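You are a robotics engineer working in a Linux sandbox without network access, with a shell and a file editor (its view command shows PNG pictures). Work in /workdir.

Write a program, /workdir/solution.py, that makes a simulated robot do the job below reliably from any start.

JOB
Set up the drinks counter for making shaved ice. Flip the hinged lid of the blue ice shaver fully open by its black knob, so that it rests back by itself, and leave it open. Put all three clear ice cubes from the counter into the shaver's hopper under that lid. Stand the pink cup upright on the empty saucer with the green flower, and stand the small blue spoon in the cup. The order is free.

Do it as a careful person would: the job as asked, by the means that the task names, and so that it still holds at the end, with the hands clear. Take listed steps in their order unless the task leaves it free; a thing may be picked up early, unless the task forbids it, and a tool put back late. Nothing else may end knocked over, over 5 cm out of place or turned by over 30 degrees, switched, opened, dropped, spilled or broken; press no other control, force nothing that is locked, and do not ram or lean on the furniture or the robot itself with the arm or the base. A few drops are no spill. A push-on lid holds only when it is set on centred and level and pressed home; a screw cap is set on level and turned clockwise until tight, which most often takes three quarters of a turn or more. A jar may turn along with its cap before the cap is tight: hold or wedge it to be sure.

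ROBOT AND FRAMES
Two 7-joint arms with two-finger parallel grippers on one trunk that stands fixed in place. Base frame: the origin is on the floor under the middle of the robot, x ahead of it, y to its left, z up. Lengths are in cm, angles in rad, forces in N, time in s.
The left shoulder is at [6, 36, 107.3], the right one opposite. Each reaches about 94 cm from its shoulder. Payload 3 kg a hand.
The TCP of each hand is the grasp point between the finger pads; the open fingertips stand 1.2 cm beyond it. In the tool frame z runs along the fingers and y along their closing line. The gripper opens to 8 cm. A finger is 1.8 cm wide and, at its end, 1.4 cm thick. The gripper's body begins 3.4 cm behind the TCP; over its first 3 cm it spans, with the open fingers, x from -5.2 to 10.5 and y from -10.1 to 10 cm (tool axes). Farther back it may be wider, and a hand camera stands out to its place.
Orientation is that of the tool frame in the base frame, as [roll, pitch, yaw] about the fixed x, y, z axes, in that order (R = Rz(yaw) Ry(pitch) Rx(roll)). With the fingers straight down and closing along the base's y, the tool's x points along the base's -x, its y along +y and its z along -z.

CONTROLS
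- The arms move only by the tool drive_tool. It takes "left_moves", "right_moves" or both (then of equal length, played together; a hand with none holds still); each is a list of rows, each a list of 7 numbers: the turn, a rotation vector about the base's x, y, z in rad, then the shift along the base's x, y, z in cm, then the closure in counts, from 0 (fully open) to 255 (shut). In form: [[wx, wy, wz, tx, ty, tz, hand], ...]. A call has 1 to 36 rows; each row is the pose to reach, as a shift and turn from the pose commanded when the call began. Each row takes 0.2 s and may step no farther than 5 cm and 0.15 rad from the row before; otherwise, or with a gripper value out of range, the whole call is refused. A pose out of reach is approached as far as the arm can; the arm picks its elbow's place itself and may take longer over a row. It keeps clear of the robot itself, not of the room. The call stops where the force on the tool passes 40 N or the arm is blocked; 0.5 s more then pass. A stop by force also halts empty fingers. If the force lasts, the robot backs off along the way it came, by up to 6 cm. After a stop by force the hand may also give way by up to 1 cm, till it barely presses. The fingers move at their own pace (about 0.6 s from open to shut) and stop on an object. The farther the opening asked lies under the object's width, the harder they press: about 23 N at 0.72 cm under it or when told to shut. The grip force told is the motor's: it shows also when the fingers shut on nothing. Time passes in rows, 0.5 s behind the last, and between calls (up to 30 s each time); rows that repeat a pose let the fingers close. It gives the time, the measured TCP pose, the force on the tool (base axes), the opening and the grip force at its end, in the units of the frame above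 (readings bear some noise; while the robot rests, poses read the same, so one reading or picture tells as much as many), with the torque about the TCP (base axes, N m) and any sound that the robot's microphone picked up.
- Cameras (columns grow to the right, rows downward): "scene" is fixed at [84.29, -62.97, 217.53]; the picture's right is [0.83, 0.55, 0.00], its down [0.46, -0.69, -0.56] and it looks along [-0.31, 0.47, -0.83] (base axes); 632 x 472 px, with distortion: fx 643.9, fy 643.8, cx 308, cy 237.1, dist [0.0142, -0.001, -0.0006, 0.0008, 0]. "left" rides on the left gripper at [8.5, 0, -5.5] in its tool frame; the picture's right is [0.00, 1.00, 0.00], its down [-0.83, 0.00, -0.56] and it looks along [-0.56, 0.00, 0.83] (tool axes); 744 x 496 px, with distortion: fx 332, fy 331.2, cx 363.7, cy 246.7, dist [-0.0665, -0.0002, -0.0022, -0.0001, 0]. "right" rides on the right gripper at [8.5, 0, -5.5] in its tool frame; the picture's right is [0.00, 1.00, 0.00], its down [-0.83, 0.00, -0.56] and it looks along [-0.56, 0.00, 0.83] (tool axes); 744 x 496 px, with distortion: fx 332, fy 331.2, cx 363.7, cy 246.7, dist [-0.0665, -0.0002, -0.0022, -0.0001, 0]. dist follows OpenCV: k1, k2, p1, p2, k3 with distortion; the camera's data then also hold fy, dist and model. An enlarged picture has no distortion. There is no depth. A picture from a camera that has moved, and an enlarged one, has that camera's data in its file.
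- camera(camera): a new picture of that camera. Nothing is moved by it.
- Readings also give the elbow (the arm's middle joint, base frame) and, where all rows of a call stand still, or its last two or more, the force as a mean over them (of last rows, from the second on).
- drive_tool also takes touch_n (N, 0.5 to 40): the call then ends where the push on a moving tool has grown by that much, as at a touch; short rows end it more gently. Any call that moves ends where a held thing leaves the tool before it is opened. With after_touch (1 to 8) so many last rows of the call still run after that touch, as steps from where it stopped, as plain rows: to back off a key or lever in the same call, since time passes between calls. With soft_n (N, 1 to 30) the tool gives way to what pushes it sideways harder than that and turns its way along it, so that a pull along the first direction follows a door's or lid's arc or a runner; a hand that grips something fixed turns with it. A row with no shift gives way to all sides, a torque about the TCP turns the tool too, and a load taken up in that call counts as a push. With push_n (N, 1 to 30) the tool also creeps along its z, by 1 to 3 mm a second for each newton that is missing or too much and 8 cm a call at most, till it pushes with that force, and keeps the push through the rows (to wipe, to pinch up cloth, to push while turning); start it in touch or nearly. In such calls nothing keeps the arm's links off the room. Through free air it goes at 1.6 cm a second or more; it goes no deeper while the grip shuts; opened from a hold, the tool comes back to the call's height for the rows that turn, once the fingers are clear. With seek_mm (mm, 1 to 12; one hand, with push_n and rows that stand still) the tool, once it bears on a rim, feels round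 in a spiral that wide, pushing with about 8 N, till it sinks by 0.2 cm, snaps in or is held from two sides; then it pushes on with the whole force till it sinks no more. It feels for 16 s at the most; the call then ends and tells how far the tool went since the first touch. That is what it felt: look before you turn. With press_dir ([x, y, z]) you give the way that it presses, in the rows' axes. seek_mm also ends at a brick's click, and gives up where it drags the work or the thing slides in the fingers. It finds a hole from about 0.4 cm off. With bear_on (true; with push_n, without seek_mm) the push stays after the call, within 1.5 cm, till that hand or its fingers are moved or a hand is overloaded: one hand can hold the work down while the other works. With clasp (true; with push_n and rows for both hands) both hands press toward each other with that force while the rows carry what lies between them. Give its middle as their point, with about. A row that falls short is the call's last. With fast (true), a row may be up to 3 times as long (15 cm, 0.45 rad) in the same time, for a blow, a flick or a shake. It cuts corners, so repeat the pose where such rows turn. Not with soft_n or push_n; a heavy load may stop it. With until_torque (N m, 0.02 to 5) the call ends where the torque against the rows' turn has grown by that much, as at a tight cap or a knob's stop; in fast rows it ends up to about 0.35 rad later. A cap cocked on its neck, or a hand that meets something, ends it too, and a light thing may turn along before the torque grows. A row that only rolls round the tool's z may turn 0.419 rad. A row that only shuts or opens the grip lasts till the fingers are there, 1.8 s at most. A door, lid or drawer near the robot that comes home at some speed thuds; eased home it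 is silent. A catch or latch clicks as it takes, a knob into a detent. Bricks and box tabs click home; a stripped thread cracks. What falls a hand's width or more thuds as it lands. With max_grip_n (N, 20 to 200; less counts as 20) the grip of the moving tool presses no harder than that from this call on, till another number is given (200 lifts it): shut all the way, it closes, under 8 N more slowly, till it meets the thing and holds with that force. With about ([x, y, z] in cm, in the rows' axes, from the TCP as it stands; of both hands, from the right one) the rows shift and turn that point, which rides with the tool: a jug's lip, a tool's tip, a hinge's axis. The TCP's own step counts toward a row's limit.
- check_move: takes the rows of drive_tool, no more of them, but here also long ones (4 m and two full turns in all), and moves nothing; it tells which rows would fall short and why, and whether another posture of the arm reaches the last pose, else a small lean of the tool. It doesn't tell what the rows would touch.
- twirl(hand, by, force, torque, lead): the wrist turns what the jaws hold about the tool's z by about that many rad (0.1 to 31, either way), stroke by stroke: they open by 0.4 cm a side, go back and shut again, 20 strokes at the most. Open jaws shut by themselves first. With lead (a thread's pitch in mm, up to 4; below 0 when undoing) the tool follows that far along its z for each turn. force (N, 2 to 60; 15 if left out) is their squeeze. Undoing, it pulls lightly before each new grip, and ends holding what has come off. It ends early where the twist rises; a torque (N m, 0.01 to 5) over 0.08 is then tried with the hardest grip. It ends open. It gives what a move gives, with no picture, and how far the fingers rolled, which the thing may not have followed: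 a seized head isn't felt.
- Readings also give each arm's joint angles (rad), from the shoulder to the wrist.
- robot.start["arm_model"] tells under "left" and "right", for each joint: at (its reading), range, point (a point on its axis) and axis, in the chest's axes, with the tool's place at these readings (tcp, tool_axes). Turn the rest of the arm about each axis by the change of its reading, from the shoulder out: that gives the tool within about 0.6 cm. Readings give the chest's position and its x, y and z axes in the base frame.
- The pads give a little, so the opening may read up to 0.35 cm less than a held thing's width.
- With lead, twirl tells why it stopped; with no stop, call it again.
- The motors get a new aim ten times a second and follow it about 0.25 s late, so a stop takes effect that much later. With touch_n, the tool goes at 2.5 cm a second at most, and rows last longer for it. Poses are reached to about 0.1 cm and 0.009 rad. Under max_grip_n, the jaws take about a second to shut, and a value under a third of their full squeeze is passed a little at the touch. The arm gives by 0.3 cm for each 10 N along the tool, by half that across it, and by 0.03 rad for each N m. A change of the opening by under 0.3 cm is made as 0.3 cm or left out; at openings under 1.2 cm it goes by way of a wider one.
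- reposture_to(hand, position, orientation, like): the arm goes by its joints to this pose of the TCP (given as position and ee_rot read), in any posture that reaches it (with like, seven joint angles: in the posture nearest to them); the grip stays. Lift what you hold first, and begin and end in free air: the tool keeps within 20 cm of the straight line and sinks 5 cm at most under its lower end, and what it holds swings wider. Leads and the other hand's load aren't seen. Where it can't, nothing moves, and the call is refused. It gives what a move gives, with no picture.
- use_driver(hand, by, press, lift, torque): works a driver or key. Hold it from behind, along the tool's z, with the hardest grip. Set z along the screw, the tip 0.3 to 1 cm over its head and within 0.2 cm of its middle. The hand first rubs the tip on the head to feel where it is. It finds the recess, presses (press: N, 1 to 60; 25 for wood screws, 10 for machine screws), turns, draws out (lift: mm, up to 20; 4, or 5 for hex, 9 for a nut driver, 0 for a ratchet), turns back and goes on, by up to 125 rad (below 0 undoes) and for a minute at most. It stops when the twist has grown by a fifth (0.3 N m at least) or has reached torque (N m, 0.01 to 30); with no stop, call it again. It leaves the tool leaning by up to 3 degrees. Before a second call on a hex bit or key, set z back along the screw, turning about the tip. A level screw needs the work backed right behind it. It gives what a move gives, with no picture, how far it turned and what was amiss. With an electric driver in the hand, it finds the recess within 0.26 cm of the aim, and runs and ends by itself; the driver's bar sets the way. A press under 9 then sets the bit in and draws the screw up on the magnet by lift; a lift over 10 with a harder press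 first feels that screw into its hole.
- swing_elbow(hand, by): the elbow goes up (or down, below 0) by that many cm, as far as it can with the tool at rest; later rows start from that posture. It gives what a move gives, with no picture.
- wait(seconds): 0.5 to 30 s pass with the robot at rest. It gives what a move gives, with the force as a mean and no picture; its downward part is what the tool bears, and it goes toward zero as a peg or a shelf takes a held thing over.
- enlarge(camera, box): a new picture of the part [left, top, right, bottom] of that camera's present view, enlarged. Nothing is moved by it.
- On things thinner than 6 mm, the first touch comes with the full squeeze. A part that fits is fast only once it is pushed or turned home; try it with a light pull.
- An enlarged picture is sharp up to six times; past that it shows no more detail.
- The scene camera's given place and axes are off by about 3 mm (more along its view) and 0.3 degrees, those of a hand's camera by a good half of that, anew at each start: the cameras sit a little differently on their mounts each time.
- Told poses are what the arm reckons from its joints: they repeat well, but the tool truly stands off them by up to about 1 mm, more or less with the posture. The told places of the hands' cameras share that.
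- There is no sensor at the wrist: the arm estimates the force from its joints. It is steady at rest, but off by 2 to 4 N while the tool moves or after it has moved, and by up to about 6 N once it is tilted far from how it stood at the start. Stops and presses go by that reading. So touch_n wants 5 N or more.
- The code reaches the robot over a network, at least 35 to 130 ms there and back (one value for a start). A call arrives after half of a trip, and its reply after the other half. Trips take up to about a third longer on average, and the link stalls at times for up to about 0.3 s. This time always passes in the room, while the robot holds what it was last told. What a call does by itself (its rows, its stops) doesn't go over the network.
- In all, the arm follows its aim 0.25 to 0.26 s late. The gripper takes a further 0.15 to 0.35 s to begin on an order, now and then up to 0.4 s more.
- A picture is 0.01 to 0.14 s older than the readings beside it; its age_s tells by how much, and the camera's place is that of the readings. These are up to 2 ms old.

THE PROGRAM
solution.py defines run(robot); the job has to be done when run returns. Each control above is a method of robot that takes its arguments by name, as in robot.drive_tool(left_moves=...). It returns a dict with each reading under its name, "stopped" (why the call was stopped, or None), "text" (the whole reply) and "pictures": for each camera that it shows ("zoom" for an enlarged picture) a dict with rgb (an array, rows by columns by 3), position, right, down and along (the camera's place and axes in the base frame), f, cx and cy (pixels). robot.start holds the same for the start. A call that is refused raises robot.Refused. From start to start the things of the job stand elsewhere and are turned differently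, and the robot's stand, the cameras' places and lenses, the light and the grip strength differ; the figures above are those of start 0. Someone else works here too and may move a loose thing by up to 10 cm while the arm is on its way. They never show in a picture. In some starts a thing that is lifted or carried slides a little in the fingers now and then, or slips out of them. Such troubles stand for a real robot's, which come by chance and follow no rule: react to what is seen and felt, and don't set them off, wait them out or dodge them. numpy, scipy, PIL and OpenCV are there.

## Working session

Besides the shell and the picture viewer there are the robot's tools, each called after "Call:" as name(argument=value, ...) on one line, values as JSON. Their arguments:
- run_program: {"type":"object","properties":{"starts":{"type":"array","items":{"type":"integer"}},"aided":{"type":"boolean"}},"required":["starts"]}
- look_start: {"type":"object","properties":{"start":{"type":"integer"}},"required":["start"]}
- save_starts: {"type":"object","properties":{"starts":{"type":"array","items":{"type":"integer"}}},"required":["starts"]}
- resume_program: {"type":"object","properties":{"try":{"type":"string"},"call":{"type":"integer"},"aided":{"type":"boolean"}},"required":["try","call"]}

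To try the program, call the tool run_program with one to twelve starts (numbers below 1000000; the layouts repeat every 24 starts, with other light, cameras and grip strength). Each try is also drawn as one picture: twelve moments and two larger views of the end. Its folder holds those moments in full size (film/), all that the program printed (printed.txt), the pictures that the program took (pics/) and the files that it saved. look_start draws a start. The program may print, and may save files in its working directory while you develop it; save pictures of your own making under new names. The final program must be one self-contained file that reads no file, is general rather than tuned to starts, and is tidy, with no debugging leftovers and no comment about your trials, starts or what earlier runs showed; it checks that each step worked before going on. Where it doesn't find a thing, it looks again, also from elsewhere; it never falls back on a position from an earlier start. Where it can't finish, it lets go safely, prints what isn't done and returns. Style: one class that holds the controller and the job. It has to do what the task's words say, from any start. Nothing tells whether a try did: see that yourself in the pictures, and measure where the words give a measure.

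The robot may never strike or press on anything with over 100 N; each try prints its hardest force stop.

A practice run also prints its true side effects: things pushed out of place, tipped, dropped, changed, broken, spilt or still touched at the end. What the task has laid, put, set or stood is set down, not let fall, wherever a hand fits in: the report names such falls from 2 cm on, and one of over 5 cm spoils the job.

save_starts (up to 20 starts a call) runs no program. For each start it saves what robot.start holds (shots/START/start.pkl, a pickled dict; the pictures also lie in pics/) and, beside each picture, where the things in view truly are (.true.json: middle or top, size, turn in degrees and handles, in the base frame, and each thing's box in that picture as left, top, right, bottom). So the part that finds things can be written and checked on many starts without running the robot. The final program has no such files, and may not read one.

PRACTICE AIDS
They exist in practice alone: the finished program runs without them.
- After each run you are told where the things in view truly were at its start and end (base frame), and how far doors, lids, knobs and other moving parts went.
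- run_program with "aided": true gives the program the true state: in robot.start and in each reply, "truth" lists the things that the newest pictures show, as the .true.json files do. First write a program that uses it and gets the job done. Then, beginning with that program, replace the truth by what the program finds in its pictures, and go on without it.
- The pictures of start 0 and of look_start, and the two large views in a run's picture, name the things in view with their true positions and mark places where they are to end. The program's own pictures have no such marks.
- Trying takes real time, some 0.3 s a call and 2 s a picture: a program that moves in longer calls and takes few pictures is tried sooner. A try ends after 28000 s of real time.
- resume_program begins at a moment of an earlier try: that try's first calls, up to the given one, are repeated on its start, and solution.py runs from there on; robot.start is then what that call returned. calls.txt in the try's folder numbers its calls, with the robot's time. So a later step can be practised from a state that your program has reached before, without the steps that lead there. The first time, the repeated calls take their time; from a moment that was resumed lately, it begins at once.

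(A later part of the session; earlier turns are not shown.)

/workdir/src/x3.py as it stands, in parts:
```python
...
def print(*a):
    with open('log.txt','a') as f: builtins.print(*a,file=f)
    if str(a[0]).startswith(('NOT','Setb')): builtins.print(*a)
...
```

View /workdir/runs/038_start186/film.png

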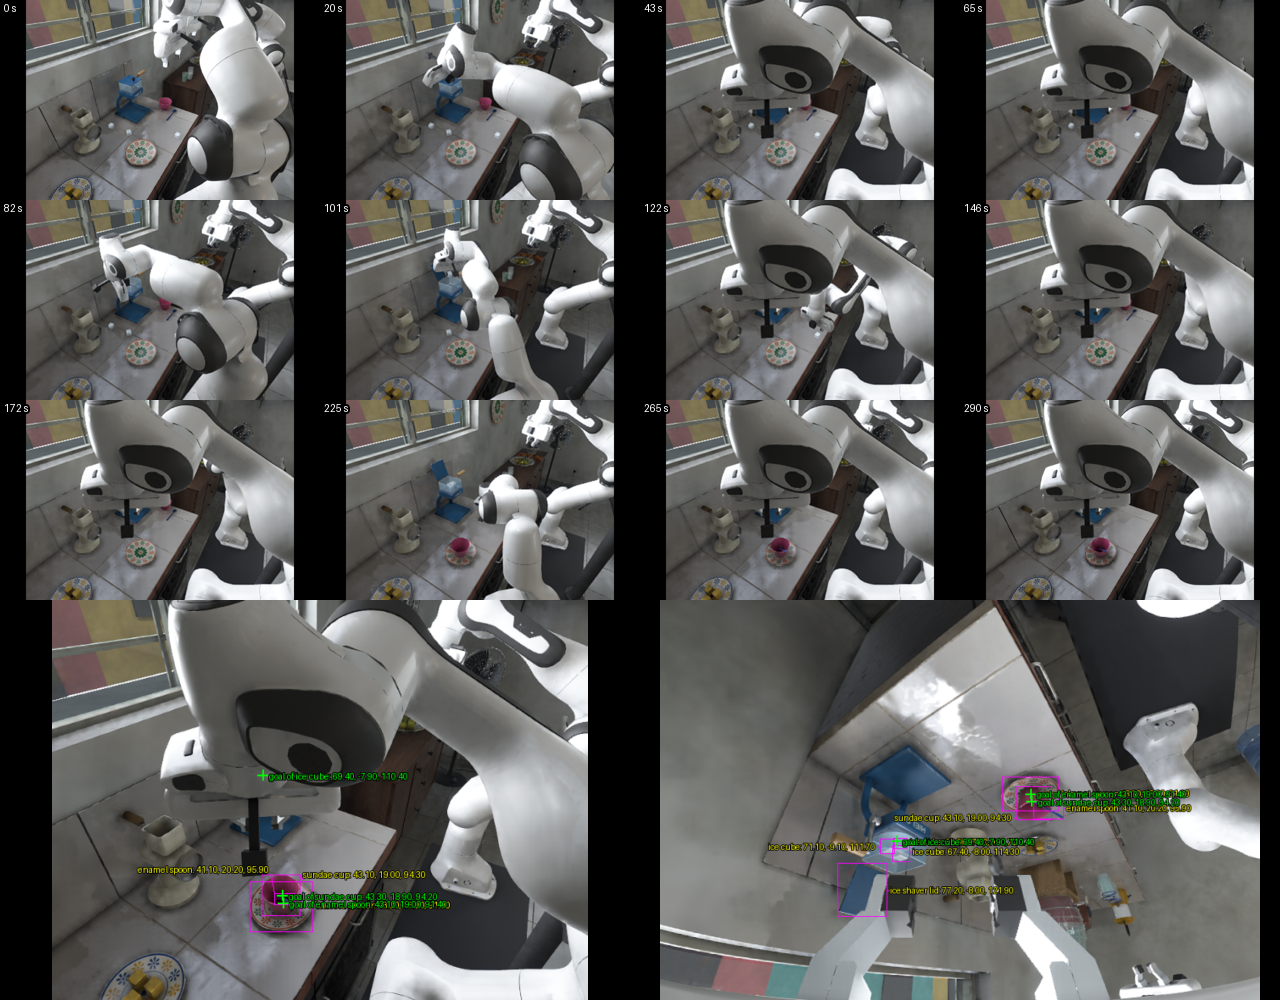

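Call:
run_program(starts=[191,192,193,194,195,196,197,198,199,200,201,202])

```text
start 191: the program ran to its end; ended at 271 s after 158 calls; force stops 0; side effects: none; picture: runs/039_start191/film.png
truly, at the start (base frame, cm): ice shaver lid middle [68.7, -3.0, 116.5], turned to -0.0 degrees (shut 0.0, open 110.0); ice cube middle [30.8, 7.3, 91.3], turned 48.0 degrees; ice shaver hopper top [68.9, -3.0, 110.4], turned -90.0 degrees; ice cube middle [37.3, 5.5, 91.3], turned -23.0 degrees; ice cube middle [43.5, 5.8, 91.3], turned -61.0 degrees; sundae cup middle [48.3, -19.6, 93.3], turned -157.0 degrees; talavera saucer middle [47.2, 31.1, 91.0], turned 168.0 degrees; enamel spoon middle [48.6, -4.3, 90.2], turned -156.0 degrees; sundae cup top [48.3, -19.6, 90.4], turned -157.0 degrees
truly, at the end (base frame, cm): ice shaver lid middle [76.7, -3.0, 121.9], turned to 110.0 degrees (shut 0.0, open 110.0); ice cube middle [69.7, -2.9, 111.7], turned -69.0 degrees; ice shaver hopper top [68.9, -3.0, 110.4], turned -90.0 degrees; ice cube middle [66.1, -3.0, 111.8], turned -23.0 degrees; ice cube middle [69.6, -2.1, 114.3], turned -64.0 degrees; sundae cup middle [47.2, 31.2, 94.3], turned -160.0 degrees; talavera saucer middle [47.2, 31.1, 91.0], turned 168.0 degrees; enamel spoon middle [48.3, 33.3, 95.9], turned -120.0 degrees; sundae cup top [47.2, 31.2, 91.4], turned -160.0 degrees
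truly, parts that move: ice shaver lid turns from 0 (shut) to 110 (open) degrees: -0 at the start, -0 to 110 on the way, 110 at the end; ice shaver crank turns from 0 (shut) to 360 (open) degrees: -0 at the start, -0 to -0 on the way, 0 at the end; street window right first slat turns from 0 (shut) to 88 (open) degrees: 0 at the start, 0 to 0 on the way, 0 at the end; rotary grater crank turns from 0 (shut) to 360 (open) degrees: 0 at the start, 0 to 0 on the way, 0 at the end; street window left first slat turns from 0 (shut) to 88 (open) degrees: 0 at the start, 0 to 0 on the way, 0 at the end; fourth drinks drawer slides from 0 (shut) to 340 (open) mm: 0 at the start, 0 to 0 on the way, 0 at the end; third drinks drawer slides from 0 (shut) to 340 (open) mm: 0 at the start, 0 to 0 on the way, 0 at the end
Done: the lid is fully open.
Done: all ice cubes are in the hopper.
Done: the cup stands on the saucer.
Done: the spoon stands in the cup.

start 192: the program ran to its end; ended at 287 s after 158 calls; force stops 0; side effects: none; picture: runs/039_start192/film.png
truly, at the start (base frame, cm): ice shaver lid middle [59.8, -8.0, 116.5], turned to -0.0 degrees (shut 0.0, open 110.0); ice cube middle [56.7, 13.6, 91.3], turned 16.0 degrees; ice cube middle [35.1, 10.2, 91.3], turned 40.0 degrees; ice cube middle [34.2, 15.9, 91.3], turned 2.0 degrees; sundae cup middle [54.6, -24.4, 93.3], turned -172.0 degrees; talavera saucer middle [48.4, 30.0, 91.0], turned 113.0 degrees; enamel spoon middle [37.3, -8.2, 90.2], turned 38.0 degrees; sundae cup top [54.6, -24.4, 90.4], turned -172.0 degrees; ice shaver crank middle [60.0, -18.5, 114.4], turned to 0.0 degrees (shut 0.0, open 360.0); ice shaver middle [60.0, -8.0, 103.0], turned -90.0 degrees
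truly, at the end (base frame, cm): ice shaver lid middle [67.9, -8.0, 121.9], turned to 109.7 degrees (shut 0.0, open 110.0); ice cube middle [62.5, -8.6, 114.5], turned 79.0 degrees; ice shaver hopper top [60.1, -8.0, 110.4], turned -90.0 degrees; ice cube middle [59.4, -8.2, 111.8], turned 88.0 degrees; ice cube middle [63.0, -9.6, 111.8], turned 82.0 degrees; sundae cup middle [48.3, 29.7, 94.3], turned -161.0 degrees; talavera saucer middle [48.4, 30.0, 91.0], turned 113.0 degrees; enamel spoon middle [46.0, 29.8, 96.0], turned 1.0 degrees; sundae cup top [48.3, 29.7, 91.4], turned -161.0 degrees; ice shaver crank middle [60.1, -18.5, 114.4], turned to 0.0 degrees (shut 0.0, open 360.0)
truly, parts that move: ice shaver lid turns from 0 (shut) to 110 (open) degrees: -0 at the start, -0 to 109.8 on the way, 109.7 at the end; ice shaver crank turns from 0 (shut) to 360 (open) degrees: 0 at the start, 0 to 0 on the way, 0 at the end; rotary grater crank turns from 0 (shut) to 360 (open) degrees: 0 at the start, 0 to 0 on the way, 0 at the end; street window right first slat turns from 0 (shut) to 88 (open) degrees: 0 at the start, 0 to 0 on the way, 0 at the end; fourth drinks drawer slides from 0 (shut) to 340 (open) mm: 0 at the start, 0 to 0 on the way, 0 at the end; third drinks drawer slides from 0 (shut) to 340 (open) mm: 0 at the start, 0 to 0 on the way, 0 at the end
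Done: the lid is fully open.
Done: all ice cubes are in the hopper.
Done: the cup stands on the saucer.
Done: the spoon stands in the cup.

start 193: the program ran to its end; ended at 281 s after 155 calls; force stops 0; side effects: none; picture: runs/039_start193/film.png
truly, at the start (base frame, cm): ice shaver lid middle [74.5, -3.0, 116.5], turned to -0.0 degrees (shut 0.0, open 110.0); ice cube middle [60.2, 17.4, 91.3], turned 169.0 degrees; ice shaver hopper top [74.7, -3.0, 110.4], turned -90.0 degrees; ice cube middle [39.8, 15.8, 91.3], turned 167.0 degrees; ice cube middle [85.1, 14.1, 91.3], turned -109.0 degrees; sundae cup middle [40.7, -17.5, 93.3], turned 25.0 degrees; talavera saucer middle [44.8, 27.9, 91.0], turned 176.0 degrees; enamel spoon middle [44.7, 3.4, 90.2], turned -50.0 degrees; sundae cup top [40.7, -17.5, 90.4], turned 25.0 degrees
truly, at the end (base frame, cm): ice shaver lid middle [82.5, -3.0, 121.9], turned to 110.0 degrees (shut 0.0, open 110.0); ice cube middle [72.5, -3.2, 111.8], turned 156.0 degrees; ice shaver hopper top [74.7, -3.0, 110.4], turned -90.0 degrees; ice cube middle [75.8, -4.1, 111.7], turned 95.0 degrees; ice cube middle [76.1, -3.9, 114.3], turned -116.0 degrees; sundae cup middle [44.8, 27.9, 94.3], turned 28.0 degrees; talavera saucer middle [44.8, 27.9, 91.0], turned 176.0 degrees; enamel spoon middle [42.5, 28.3, 95.9], turned -13.0 degrees; sundae cup top [44.8, 27.9, 91.4], turned 28.0 degrees
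truly, parts that move: ice shaver lid turns from 0 (shut) to 110 (open) degrees: -0 at the start, -0 to 110 on the way, 110 at the end; ice shaver crank turns from 0 (shut) to 360 (open) degrees: -0 at the start, -0 to -0 on the way, -0 at the end; rotary grater crank turns from 0 (shut) to 360 (open) degrees: -0 at the start, -0 to -0 on the way, -0 at the end; street window right first slat turns from 0 (shut) to 88 (open) degrees: 0 at the start, 0 to 0 on the way, 0 at the end; fourth drinks drawer slides from 0 (shut) to 340 (open) mm: 0 at the start, 0 to 0 on the way, 0 at the end; third drinks drawer slides from 0 (shut) to 340 (open) mm: 0 at the start, 0 to 0 on the way, 0 at the end
Done: the lid is fully open.
Done: all ice cubes are in the hopper.
Done: the cup stands on the saucer.
Done: the spoon stands in the cup.

start 194: the program ran to its end; ended at 291 s after 156 calls; force stops 0; side effects: none; picture: runs/039_start194/film.png
truly, at the start (base frame, cm): ice shaver lid middle [69.5, -8.0, 116.5], turned to -0.0 degrees (shut 0.0, open 110.0); ice cube middle [66.5, 19.6, 91.3], turned 33.0 degrees; ice shaver hopper top [69.7, -8.0, 110.4], turned -90.0 degrees; ice cube middle [37.0, 2.2, 91.3], turned -101.0 degrees; ice cube middle [56.5, 32.9, 91.3], turned -124.0 degrees; sundae cup middle [38.6, -23.7, 93.3], turned -171.0 degrees; talavera saucer middle [43.7, 27.3, 91.0], turned 7.0 degrees; enamel spoon middle [49.9, -4.0, 90.2], turned 70.0 degrees; sundae cup top [38.6, -23.7, 90.4], turned -171.0 degrees; ice shaver crank middle [69.7, -18.5, 114.4], turned to -0.0 degrees (shut 0.0, open 360.0)
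truly, at the end (base frame, cm): ice shaver lid middle [77.5, -8.0, 121.9], turned to 110.0 degrees (shut 0.0, open 110.0); ice cube middle [67.4, -5.7, 111.8], turned -61.0 degrees; ice shaver hopper top [69.7, -8.0, 110.4], turned -90.0 degrees; ice cube middle [68.5, -9.0, 111.7], turned -1.0 degrees; ice cube middle [72.6, -6.9, 111.7], turned 13.0 degrees; sundae cup middle [43.8, 27.3, 94.3], turned -174.0 degrees; talavera saucer middle [43.7, 27.3, 91.0], turned 7.0 degrees; enamel spoon middle [46.2, 27.4, 95.9], turned -180.0 degrees; sundae cup top [43.8, 27.3, 91.4], turned -174.0 degrees
truly, parts that move: ice shaver lid turns from 0 (shut) to 110 (open) degrees: -0 at the start, -0 to 110 on the way, 110 at the end; ice shaver crank turns from 0 (shut) to 360 (open) degrees: -0 at the start, -0 to -0 on the way, 0 at the end; street window right first slat turns from 0 (shut) to 88 (open) degrees: 0 at the start, 0 to 0 on the way, 0 at the end; rotary grater crank turns from 0 (shut) to 360 (open) degrees: -0 at the start, -0 to -0 on the way, -0 at the end; street window left first slat turns from 0 (shut) to 88 (open) degrees: 0 at the start, 0 to 0 on the way, 0 at the end; street window right second slat turns from 0 (shut) to 88 (open) degrees: 0 at the start, 0 to 0 on the way, 0 at the end; third drinks drawer slides from 0 (shut) to 340 (open) mm: 0 at the start, 0 to 0 on the way, 0 at the end; fourth drinks drawer slides from 0 (shut) to 340 (open) mm: 0 at the start, 0 to 0 on the way, 0 at the end
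Done: the lid is fully open.
Done: all ice cubes are in the hopper.
Done: the cup stands on the saucer.
Done: the spoon stands in the cup.

start 195: the program ran to its end; ended at 287 s after 156 calls; force stops 0; side effects: none; picture: runs/039_start195/film.png
truly, at the start (base frame, cm): ice shaver lid middle [74.1, -3.0, 116.5], turned to -0.0 degrees (shut 0.0, open 110.0); ice cube middle [38.3, 2.4, 91.3], turned 173.0 degrees; ice shaver hopper top [74.3, -3.0, 110.4], turned -90.0 degrees; ice cube middle [69.6, 20.2, 91.3], turned -85.0 degrees; ice cube middle [64.8, 12.4, 91.3], turned 14.0 degrees; sundae cup middle [55.6, -4.5, 93.3], turned 69.0 degrees; talavera saucer middle [44.3, 24.0, 91.0], turned -101.0 degrees; enamel spoon middle [38.0, -8.2, 90.2], turned -160.0 degrees; sundae cup top [55.6, -4.5, 90.4], turned 69.0 degrees
truly, at the end (base frame, cm): ice shaver lid middle [82.1, -3.0, 121.9], turned to 110.0 degrees (shut 0.0, open 110.0); ice cube middle [72.1, -2.8, 111.8], turned 68.0 degrees; ice shaver hopper top [74.3, -3.0, 110.4], turned -90.0 degrees; ice cube middle [75.2, -3.2, 111.7], turned -101.0 degrees; ice cube middle [75.9, -3.9, 114.3], turned 65.0 degrees; sundae cup middle [44.1, 23.9, 94.3], turned 67.0 degrees; talavera saucer middle [44.3, 24.0, 91.0], turned -101.0 degrees; enamel spoon middle [44.9, 26.2, 95.9], turned -105.0 degrees; sundae cup top [44.1, 23.9, 91.4], turned 67.0 degrees
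truly, parts that move: ice shaver lid turns from 0 (shut) to 110 (open) degrees: -0 at the start, -0 to 110 on the way, 110 at the end; ice shaver crank turns from 0 (shut) to 360 (open) degrees: -0 at the start, -0 to -0 on the way, -0 at the end; rotary grater crank turns from 0 (shut) to 360 (open) degrees: 0 at the start, 0 to 0 on the way, 0 at the end; street window right first slat turns from 0 (shut) to 88 (open) degrees: 0 at the start, 0 to 0 on the way, 0 at the end; street window left first slat turns from 0 (shut) to 88 (open) degrees: 0 at the start, 0 to 0 on the way, 0 at the end; street window right second slat turns from 0 (shut) to 88 (open) degrees: 0 at the start, 0 to 0 on the way, 0 at the end; fourth drinks drawer slides from 0 (shut) to 340 (open) mm: 0 at the start, 0 to 0 on the way, 0 at the end; third drinks drawer slides from 0 (shut) to 340 (open) mm: 0 at the start, 0 to 0 on the way, 0 at the end
Done: the lid is fully open.
Done: all ice cubes are in the hopper.
Done: the cup stands on the saucer.
Done: the spoon stands in the cup.

start 196: the program ran to its end; ended at 284 s after 158 calls; force stops 0; side effects: ice cube was let fall 3 cm into its place; picture: runs/039_start196/film.png
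truly, at the start (base frame, cm): ice shaver lid middle [64.8, -8.0, 116.5], turned to -0.0 degrees (shut 0.0, open 110.0); ice cube middle [51.3, -2.8, 91.3], turned 20.0 degrees; ice shaver hopper top [65.0, -8.0, 110.4], turned -90.0 degrees; ice cube middle [52.2, 9.0, 91.3], turned -105.0 degrees; ice cube middle [81.4, 9.0, 91.3], turned -17.0 degrees; sundae cup middle [42.9, -23.8, 93.3], turned 132.0 degrees; talavera saucer middle [53.5, 30.0, 91.0], turned 112.0 degrees; enamel spoon middle [41.4, -0.2, 90.2], turned -124.0 degrees; sundae cup top [42.9, -23.8, 90.4], turned 132.0 degrees; ice shaver crank middle [65.0, -18.5, 114.4], turned to 0.0 degrees (shut 0.0, open 360.0)
truly, at the end (base frame, cm): ice shaver lid middle [72.9, -8.0, 121.9], turned to 109.4 degrees (shut 0.0, open 110.0); ice cube middle [61.8, -7.8, 111.8], turned -23.0 degrees; ice shaver hopper top [65.1, -8.1, 110.4], turned -89.0 degrees; ice cube middle [67.7, -9.2, 111.8], turned -116.0 degrees; ice cube middle [65.3, -7.3, 111.7], turned -25.0 degrees; sundae cup middle [53.5, 29.9, 94.3], turned 136.0 degrees; talavera saucer middle [53.5, 30.0, 91.0], turned 112.0 degrees; enamel spoon middle [51.1, 30.0, 95.9], turned -2.0 degrees; sundae cup top [53.5, 29.9, 91.4], turned 136.0 degrees
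truly, parts that move: ice shaver lid turns from 0 (shut) to 110 (open) degrees: -0 at the start, -0 to 109.4 on the way, 109.4 at the end; ice shaver crank turns from 0 (shut) to 360 (open) degrees: 0 at the start, 0 to 0 on the way, 0 at the end; rotary grater crank turns from 0 (shut) to 360 (open) degrees: 0 at the start, 0 to 0 on the way, 0 at the end; fourth drinks drawer slides from 0 (shut) to 340 (open) mm: 0 at the start, 0 to 0 on the way, 0 at the end; third drinks drawer slides from 0 (shut) to 340 (open) mm: 0 at the start, 0 to 0 on the way, 0 at the end
Done: the lid is fully open.
Done: all ice cubes are in the hopper.
Done: the cup stands on the saucer.
Done: the spoon stands in the cup.

start 197: the program ran to its end; ended at 323 s after 177 calls; force stops 0; side effects: none; picture: runs/039_start197/film.png
truly, at the start (base frame, cm): ice shaver lid middle [54.8, -13.0, 116.5], turned to -0.0 degrees (shut 0.0, open 110.0); ice cube middle [50.3, -0.7, 91.3], turned 26.0 degrees; ice cube middle [58.9, 3.4, 91.3], turned 64.0 degrees; ice cube middle [63.0, 12.5, 91.3], turned 85.0 degrees; sundae cup middle [32.3, -25.1, 93.3], turned -4.0 degrees; talavera saucer middle [43.5, 25.0, 91.0], turned 112.0 degrees; enamel spoon middle [38.2, 4.2, 90.2], turned 166.0 degrees; sundae cup top [32.3, -25.1, 90.4], turned -4.0 degrees; ice shaver crank middle [55.0, -23.5, 114.4], turned to 0.0 degrees (shut 0.0, open 360.0); ice shaver middle [55.0, -13.0, 103.0], turned -90.0 degrees; rotary grater crank middle [65.9, 25.0, 110.9], turned to 0.0 degrees (shut 0.0, open 360.0)
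truly, at the end (base frame, cm): ice shaver lid middle [62.7, -13.1, 121.9], turned to 110.0 degrees (shut 0.0, open 110.0); ice cube middle [55.9, -12.6, 111.7], turned 54.0 degrees; ice shaver hopper top [54.9, -13.1, 110.4], turned -90.0 degrees; ice cube middle [57.3, -16.2, 111.8], turned -106.0 degrees; ice cube middle [51.5, -13.3, 111.8], turned 156.0 degrees; sundae cup middle [43.3, 24.9, 94.3], turned 26.0 degrees; talavera saucer middle [43.5, 25.0, 91.0], turned 112.0 degrees; enamel spoon middle [40.9, 25.2, 95.9], turned -2.0 degrees; sundae cup top [43.3, 24.9, 91.4], turned 26.0 degrees; ice shaver crank middle [55.0, -23.6, 114.4], turned to 0.0 degrees (shut 0.0, open 360.0)
truly, parts that move: ice shaver lid turns from 0 (shut) to 110 (open) degrees: -0 at the start, -0 to 110 on the way, 110 at the end; ice shaver crank turns from 0 (shut) to 360 (open) degrees: 0 at the start, 0 to 0 on the way, 0 at the end; rotary grater crank turns from 0 (shut) to 360 (open) degrees: 0 at the start, 0 to 0 on the way, 0 at the end; street window left first slat turns from 0 (shut) to 88 (open) degrees: 0 at the start, 0 to 0 on the way, 0 at the end; street window right first slat turns from 0 (shut) to 88 (open) degrees: 0 at the start, 0 to 0 on the way, 0 at the end; street window right second slat turns from 0 (shut) to 88 (open) degrees: 0 at the start, 0 to 0 on the way, 0 at the end; fourth drinks drawer slides from 0 (shut) to 340 (open) mm: 0 at the start, 0 to 0 on the way, 0 at the end; third drinks drawer slides from 0 (shut) to 340 (open) mm: 0 at the start, 0 to 0 on the way, 0 at the end
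Done: the lid is fully open.
Done: all ice cubes are in the hopper.
Done: the cup stands on the saucer.
Done: the spoon stands in the cup.

start 198: the program ran to its end; ended at 311 s after 173 calls; force stops 0; side effects: none; picture: runs/039_start198/film.png
truly, at the start (base frame, cm): ice shaver lid middle [64.8, -8.0, 116.5], turned to -0.0 degrees (shut 0.0, open 110.0); ice cube middle [53.6, 15.6, 91.3], turned -176.0 degrees; ice cube middle [65.2, 13.7, 91.3], turned 141.0 degrees; ice cube middle [48.1, 6.7, 91.3], turned -63.0 degrees; sundae cup middle [57.7, -23.6, 93.3], turned 89.0 degrees; talavera saucer middle [53.5, 30.0, 91.0], turned 112.0 degrees; enamel spoon middle [43.4, -13.7, 90.2], turned -177.0 degrees; sundae cup top [57.7, -23.6, 90.4], turned 89.0 degrees
truly, at the end (base frame, cm): ice shaver lid middle [72.8, -8.0, 121.9], turned to 109.2 degrees (shut 0.0, open 110.0); ice cube middle [65.3, -6.8, 111.8], turned -104.0 degrees; ice shaver hopper top [65.1, -8.1, 110.4], turned -90.0 degrees; ice cube middle [67.8, -8.8, 114.3], turned -17.0 degrees; ice cube middle [67.7, -8.7, 111.7], turned 75.0 degrees; sundae cup middle [53.5, 30.2, 94.3], turned 123.0 degrees; talavera saucer middle [53.5, 30.0, 91.0], turned 112.0 degrees; enamel spoon middle [51.1, 30.1, 96.0], turned 0.0 degrees; sundae cup top [53.5, 30.2, 91.4], turned 123.0 degrees
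truly, parts that move: ice shaver lid turns from 0 (shut) to 110 (open) degrees: -0 at the start, -0 to 109.2 on the way, 109.2 at the end; ice shaver crank turns from 0 (shut) to 360 (open) degrees: 0 at the start, 0 to 0.1 on the way, 0.1 at the end; rotary grater crank turns from 0 (shut) to 360 (open) degrees: 0 at the start, 0 to 0 on the way, 0 at the end; street window right first slat turns from 0 (shut) to 88 (open) degrees: 0 at the start, 0 to 0 on the way, 0 at the end; street window right second slat turns from 0 (shut) to 88 (open) degrees: 0 at the start, 0 to 0 on the way, 0 at the end; fourth drinks drawer slides from 0 (shut) to 340 (open) mm: 0 at the start, 0 to 0 on the way, 0 at the end; street window left first slat turns from 0 (shut) to 88 (open) degrees: 0 at the start, 0 to 0 on the way, 0 at the end; third drinks drawer slides from 0 (shut) to 340 (open) mm: 0 at the start, 0 to 0 on the way, 0 at the end
Done: the lid is fully open.
Done: all ice cubes are in the hopper.
Done: the cup stands on the saucer.
Done: the spoon stands in the cup.

start 199: the program ran to its end; ended at 276 s after 151 calls; force stops 0; side effects: none; picture: runs/039_start199/film.png
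truly, at the start (base frame, cm): ice shaver lid middle [59.8, -8.0, 116.5], turned to -0.0 degrees (shut 0.0, open 110.0); ice cube middle [45.3, 13.3, 91.3], turned -72.0 degrees; ice cube middle [64.3, 7.3, 91.3], turned -89.0 degrees; ice cube middle [37.4, 6.8, 91.3], turned -127.0 degrees; sundae cup middle [48.0, -25.1, 93.3], turned -18.0 degrees; talavera saucer middle [41.5, 29.1, 91.0], turned 165.0 degrees; enamel spoon middle [37.1, -9.5, 90.2], turned -7.0 degrees; sundae cup top [48.0, -25.1, 90.4], turned -18.0 degrees; ice shaver crank middle [60.0, -18.5, 114.4], turned to 0.0 degrees (shut 0.0, open 360.0); rotary grater crank middle [70.9, 30.0, 110.9], turned to 0.0 degrees (shut 0.0, open 360.0); rotary grater middle [62.5, 30.0, 102.7], turned -90.0 degrees; ice shaver middle [60.0, -8.0, 103.0], turned -90.0 degrees
truly, at the end (base frame, cm): ice shaver lid middle [67.8, -8.0, 121.9], turned to 109.6 degrees (shut 0.0, open 110.0); ice cube middle [57.8, -8.4, 111.7], turned -33.0 degrees; ice shaver hopper top [60.0, -8.0, 110.4], turned -90.0 degrees; ice cube middle [62.2, -8.4, 114.3], turned -17.0 degrees; ice cube middle [62.3, -8.9, 111.7], turned -25.0 degrees; sundae cup middle [41.1, 29.0, 94.3], turned 4.0 degrees; talavera saucer middle [41.5, 29.1, 91.0], turned 165.0 degrees; enamel spoon middle [38.8, 29.1, 95.9], turned -1.0 degrees; sundae cup top [41.1, 29.0, 91.4], turned 4.0 degrees; ice shaver crank middle [60.1, -18.5, 114.4], turned to 0.0 degrees (shut 0.0, open 360.0)
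truly, parts that move: ice shaver lid turns from 0 (shut) to 110 (open) degrees: -0 at the start, -0 to 109.8 on the way, 109.6 at the end; ice shaver crank turns from 0 (shut) to 360 (open) degrees: 0 at the start, 0 to 0 on the way, 0 at the end; rotary grater crank turns from 0 (shut) to 360 (open) degrees: 0 at the start, 0 to 0 on the way, 0 at the end; street window right first slat turns from 0 (shut) to 88 (open) degrees: 0 at the start, 0 to 0 on the way, 0 at the end; fourth drinks drawer slides from 0 (shut) to 340 (open) mm: 0 at the start, 0 to 0 on the way, 0 at the end; third drinks drawer slides from 0 (shut) to 340 (open) mm: 0 at the start, 0 to 0 on the way, 0 at the end
Done: the lid is fully open.
Done: all ice cubes are in the hopper.
Done: the cup stands on the saucer.
Done: the spoon stands in the cup.

start 200: the program ran to its end; ended at 352 s after 198 calls; force stops 0; side effects: none; picture: runs/039_start200/film.png
truly, at the start (base frame, cm): ice shaver lid middle [68.4, -3.0, 116.5], turned to -0.0 degrees (shut 0.0, open 110.0); ice cube middle [53.9, 6.4, 91.3], turned 178.0 degrees; ice cube middle [40.8, 16.5, 91.3], turned -68.0 degrees; ice cube middle [78.8, 23.8, 91.3], turned 36.0 degrees; sundae cup middle [52.1, -18.4, 93.3], turned -85.0 degrees; talavera saucer middle [47.4, 33.0, 91.0], turned -120.0 degrees; enamel spoon middle [65.3, -20.0, 90.2], turned -130.0 degrees; sundae cup top [52.1, -18.4, 90.4], turned -85.0 degrees; ice shaver crank middle [68.6, -13.5, 114.4], turned to -0.0 degrees (shut 0.0, open 360.0)
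truly, at the end (base frame, cm): ice shaver lid middle [76.4, -3.1, 121.9], turned to 110.0 degrees (shut 0.0, open 110.0); ice cube middle [66.2, -3.0, 111.7], turned 170.0 degrees; ice shaver hopper top [68.5, -3.1, 110.4], turned -90.0 degrees; ice cube middle [69.9, -4.1, 111.7], turned -99.0 degrees; ice cube middle [68.3, -2.6, 114.3], turned 29.0 degrees; sundae cup middle [47.4, 33.0, 94.3], turned -88.0 degrees; talavera saucer middle [47.4, 33.0, 91.0], turned -120.0 degrees; enamel spoon middle [45.0, 33.0, 96.0], turned -1.0 degrees; sundae cup top [47.4, 33.0, 91.4], turned -88.0 degrees
truly, parts that move: ice shaver lid turns from 0 (shut) to 110 (open) degrees: -0 at the start, -0 to 110 on the way, 110 at the end; ice shaver crank turns from 0 (shut) to 360 (open) degrees: -0 at the start, -0 to -0 on the way, 0 at the end; street window right first slat turns from 0 (shut) to 88 (open) degrees: 0 at the start, 0 to 0 on the way, 0 at the end; rotary grater crank turns from 0 (shut) to 360 (open) degrees: 0 at the start, 0 to 0 on the way, 0 at the end; fourth drinks drawer slides from 0 (shut) to 340 (open) mm: 0 at the start, 0 to 0 on the way, 0 at the end; third drinks drawer slides from 0 (shut) to 340 (open) mm: 0 at the start, 0 to 0 on the way, 0 at the end
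Setback: the lid stands at only 95 degrees.
Done: the lid is fully open.
Done: all ice cubes are in the hopper.
Done: the cup stands on the saucer.
Done: the spoon stands in the cup.

start 201: the program ran to its end; ended at 297 s after 164 calls; force stops 0; side effects: none; picture: runs/039_start201/film.png
truly, at the start (base frame, cm): ice shaver lid middle [59.8, -8.0, 116.5], turned to -0.0 degrees (shut 0.0, open 110.0); ice cube middle [45.7, 7.5, 91.3], turned -114.0 degrees; ice shaver hopper top [60.0, -8.0, 110.4], turned -90.0 degrees; ice cube middle [43.4, 15.1, 91.3], turned -28.0 degrees; ice cube middle [60.6, 14.0, 91.3], turned 126.0 degrees; sundae cup middle [41.5, -22.8, 93.3], turned 70.0 degrees; talavera saucer middle [48.5, 30.0, 91.0], turned 112.0 degrees; enamel spoon middle [40.2, -6.1, 90.2], turned -169.0 degrees; sundae cup top [41.5, -22.8, 90.4], turned 70.0 degrees; ice shaver crank middle [60.0, -18.5, 114.4], turned to 0.0 degrees (shut 0.0, open 360.0); ice shaver middle [60.0, -8.0, 103.0], turned -90.0 degrees
truly, at the end (base frame, cm): ice shaver lid middle [67.8, -8.0, 121.9], turned to 110.0 degrees (shut 0.0, open 110.0); ice cube middle [59.3, -8.9, 111.7], turned -17.0 degrees; ice shaver hopper top [60.0, -8.0, 110.4], turned -90.0 degrees; ice cube middle [56.7, -8.2, 111.8], turned 72.0 degrees; ice cube middle [62.7, -7.7, 111.8], turned 84.0 degrees; sundae cup middle [48.2, 30.1, 94.3], turned 128.0 degrees; talavera saucer middle [48.5, 30.0, 91.0], turned 112.0 degrees; enamel spoon middle [46.7, 31.9, 95.9], turned -48.0 degrees; sundae cup top [48.2, 30.1, 91.4], turned 128.0 degrees; ice shaver crank middle [60.0, -18.5, 114.4], turned to 0.0 degrees (shut 0.0, open 360.0)
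truly, parts that move: ice shaver lid turns from 0 (shut) to 110 (open) degrees: -0 at the start, -0 to 110 on the way, 110 at the end; ice shaver crank turns from 0 (shut) to 360 (open) degrees: 0 at the start, 0 to 0 on the way, 0 at the end; rotary grater crank turns from 0 (shut) to 360 (open) degrees: 0 at the start, 0 to 0 on the way, 0 at the end; street window right first slat turns from 0 (shut) to 88 (open) degrees: 0 at the start, 0 to 0 on the way, 0 at the end; street window right second slat turns from 0 (shut) to 88 (open) degrees: 0 at the start, 0 to 0 on the way, 0 at the end; fourth drinks drawer slides from 0 (shut) to 340 (open) mm: 0 at the start, 0 to 0 on the way, 0 at the end; street window left first slat turns from 0 (shut) to 88 (open) degrees: 0 at the start, 0 to 0 on the way, 0 at the end; third drinks drawer slides from 0 (shut) to 340 (open) mm: 0 at the start, 0 to 0 on the way, 0 at the end
Done: the lid is fully open.
Done: all ice cubes are in the hopper.
Done: the cup stands on the saucer.
Done: the spoon stands in the cup.

start 202: the program ran to its end; ended at 286 s after 150 calls; force stops 0; side effects: none; picture: runs/039_start202/film.png
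truly, at the start (base frame, cm): ice shaver lid middle [59.8, -13.0, 116.5], turned to -0.0 degrees (shut 0.0, open 110.0); ice cube middle [57.8, 8.5, 91.3], turned -88.0 degrees; ice cube middle [37.2, 2.7, 91.3], turned 44.0 degrees; ice cube middle [70.2, 9.0, 91.3], turned -111.0 degrees; sundae cup middle [47.0, -31.2, 93.3], turned -172.0 degrees; talavera saucer middle [40.1, 22.3, 91.0], turned -151.0 degrees; enamel spoon middle [36.2, -17.8, 90.2], turned 68.0 degrees; sundae cup top [47.0, -31.2, 90.4], turned -172.0 degrees; ice shaver crank middle [60.0, -23.5, 114.4], turned to 0.0 degrees (shut 0.0, open 360.0)
truly, at the end (base frame, cm): ice shaver lid middle [67.8, -13.0, 121.9], turned to 109.4 degrees (shut 0.0, open 110.0); ice cube middle [61.9, -15.3, 111.8], turned 49.0 degrees; ice shaver hopper top [60.1, -13.1, 110.4], turned -90.0 degrees; ice cube middle [60.3, -12.7, 111.7], turned 144.0 degrees; ice cube middle [57.0, -13.7, 111.8], turned -98.0 degrees; sundae cup middle [39.8, 22.2, 94.3], turned -172.0 degrees; talavera saucer middle [40.1, 22.3, 91.0], turned -151.0 degrees; enamel spoon middle [37.7, 21.0, 96.0], turned 31.0 degrees; sundae cup top [39.8, 22.2, 91.4], turned -172.0 degrees; ice shaver crank middle [60.2, -23.6, 114.4], turned to 0.0 degrees (shut 0.0, open 360.0)
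truly, parts that move: ice shaver lid turns from 0 (shut) to 110 (open) degrees: -0 at the start, -0 to 109.4 on the way, 109.4 at the end; ice shaver crank turns from 0 (shut) to 360 (open) degrees: 0 at the start, 0 to 0 on the way, 0 at the end; rotary grater crank turns from 0 (shut) to 360 (open) degrees: 0 at the start, 0 to 0 on the way, 0 at the end; fourth drinks drawer slides from 0 (shut) to 340 (open) mm: 0 at the start, 0 to 0 on the way, 0 at the end; street window left first slat turns from 0 (shut) to 88 (open) degrees: 0 at the start, 0 to 0 on the way, 0 at the end; third drinks drawer slides from 0 (shut) to 340 (open) mm: 0 at the start, 0 to 0 on the way, 0 at the end
Done: the lid is fully open.
Done: all ice cubes are in the hopper.
Done: the cup stands on the saucer.
Done: the spoon stands in the cup.
```

```bash
cd /workdir && cmp solution.py sol_v26.py && cmp solution.py runs/039_start200/solution.py && cmp solution.py runs/038_start179/solution.py && echo same; ls runs/039_start200/pics/*.png | sed 's/.*\///' | sed -n 8,28p | tr '\n' ' '; echo; for r in runs/038_* runs/039_*; do ls $r/pics/*.png | sed 's/.*\///' | python3 -c "
import sys
n=[l.strip()[4:-4] for l in sys.stdin]; i=n.index('scene',3)+1; k=0
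while n[i+1]=='zoom': k+=1; i+=2
print('$r'[-3:],k,end='; ')"; done; echo; rm -f v/a.png; python3 - <<'E'
from PIL import Image
import glob
fs=[f for f in sorted(glob.glob('runs/039_start200/pics/*.png'))][12:]
fs=fs[:4]+[f for f in fs[9:13]]
print(fs)
W,H=480,320
im=Image.new('RGB',(W*2,H*4))
for i,f in enumerate(fs): im.paste(Image.open(f).convert('RGB').resize((W,H)),((i%2)*W,(i//2)*H))
im.save('v/a.png')
E
```

```text
same
014_scene.png 018_right.png 019_zoom.png 023_right.png 024_zoom.png 034_right.png 035_zoom.png 043_right.png 044_zoom.png 048_right.png 051_right.png 057_left.png 059_left.png 060_scene.png 064_right.png 065_zoom.png 073_right.png 074_zoom.png 078_right.png 087_right.png 088_zoom.png 
179 3; 180 4; 181 3; 182 3; 183 4; 184 4; 185 3; 186 4; 187 3; 188 3; 189 4; 190 4; 191 4; 192 3; 193 4; 194 4; 195 4; 196 3; 197 3; 198 3; 199 3; 200 4; 201 3; 202 3; 
['runs/039_start200/pics/034_right.png', 'runs/039_start200/pics/035_zoom.png', 'runs/039_start200/pics/043_right.png', 'runs/039_start200/pics/044_zoom.png', 'runs/039_start200/pics/064_right.png', 'runs/039_start200/pics/065_zoom.png', 'runs/039_start200/pics/073_right.png', 'runs/039_start200/pics/074_zoom.png']
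```

View /workdir/v/a.png

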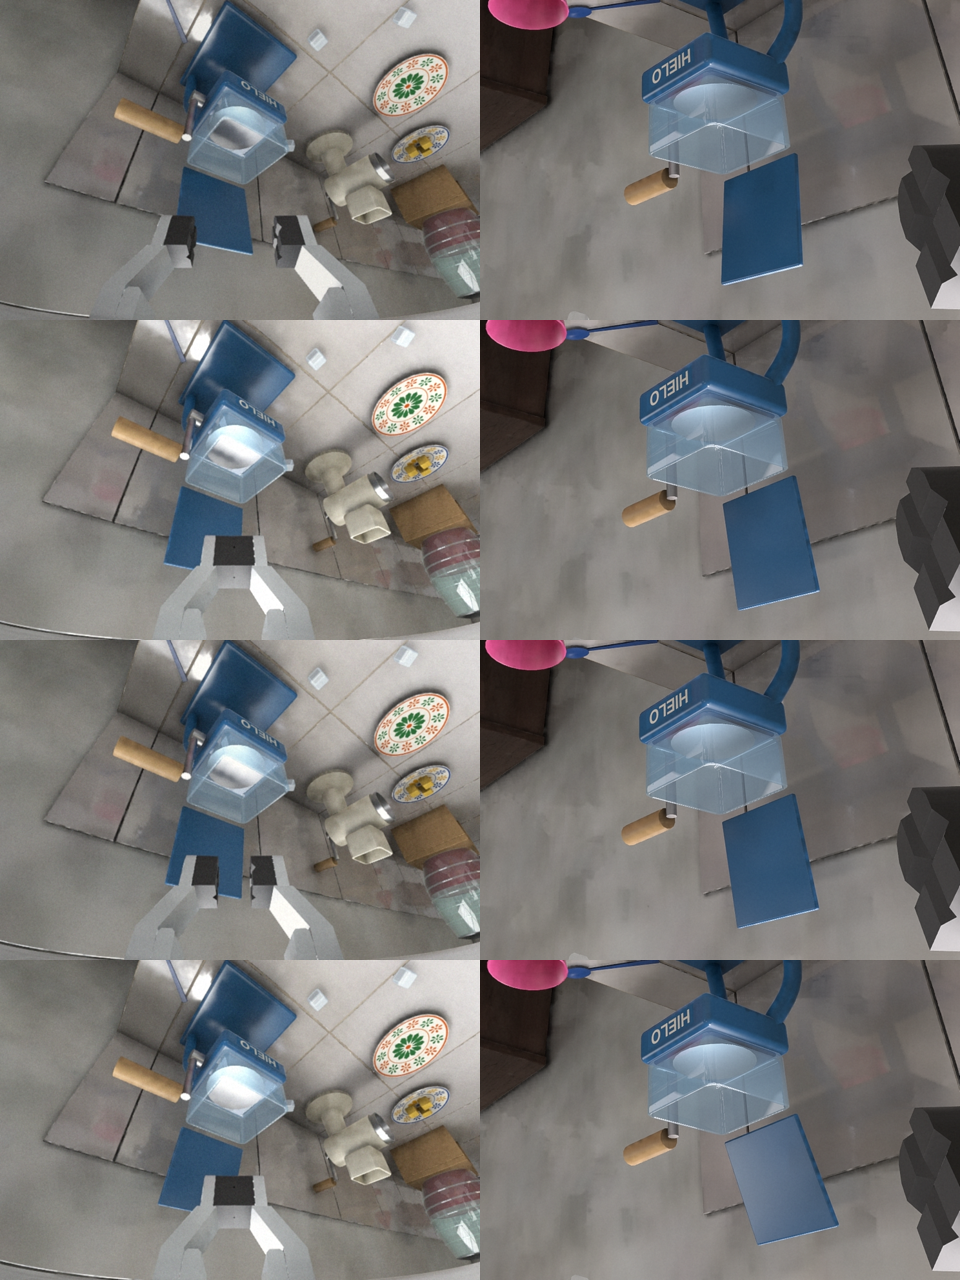

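```bash
cd /workdir && cmp solution.py sol_v26.py && echo same && python3 -m py_compile solution.py && echo compiles && wc -l solution.py && grep -nE "truth|pickle|open\(|np\.load|imread|imwrite" solution.py | head; grep -nE "^class |^def " solution.py
```

```text
same
compiles
1770 solution.py
1382:    def lid_is_open(self):
1392:        if LID_STAYS - 8 <= self.lid and not self.lid_is_open():
1395:        if not self.lid_is_open():
1709:        return [("the lid is fully open", self.lid_is_open(), self.open_lid),
55:def unit(vector):
60:def turn(axis, degrees):
66:def turn_between(start, end):
72:def apply(rotations, vectors):
76:def axes_along(z, x_hint):
83:def heading(degrees):
87:def combinations(*choices):
92:def stroke(poses, steps):
105:def box(low, high, origin=np.zeros(3), axes=np.eye(3)):
111:def rod(start, end, radius, origin=np.zeros(3), axes=np.eye(3)):
120:def gaps(points, radii, solids, cap=6.0):
138:def hand_balls(width):
150:def placed(points, positions, axes):
155:def viewpoint(eye, target, picture_top):
161:def compose(frame, pose):
166:def inverse(frame):
171:def levelled(axes):
177:def circle(radius, height, count=24):
181:def cube_corners():
185:def as_balls(points, radius=0.0):
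191:def project(view, points):
204:def look_up(image, pixels):
211:def white_balance(rgb):
217:def paint_map(view, name, scale):
235:def edge_map(view, blur, faint):
253:def blue_slope(view, blur):
264:def pieces(start, end, normals, step):
270:def outline(*bodies, step=0.7):
283:def drawn(*lines, step=0.7):
289:def ring(radius, height):
293:def square(middle, half):
297:def block(low, high, bevel=0.0):
304:def roller(start, end, radius):
311:def depth_map(view, solids):
327:def pixels_per_cm(view, positions):
331:def unhidden(view, pixels, depth):
335:def edge_match(views, looks, frames, blur):
364:def paint_match(views, paints, frames, least_in_sight=0.0):
378:def distinct(found):
457:class ShavedIceSetup:
1769:def run(robot):
```

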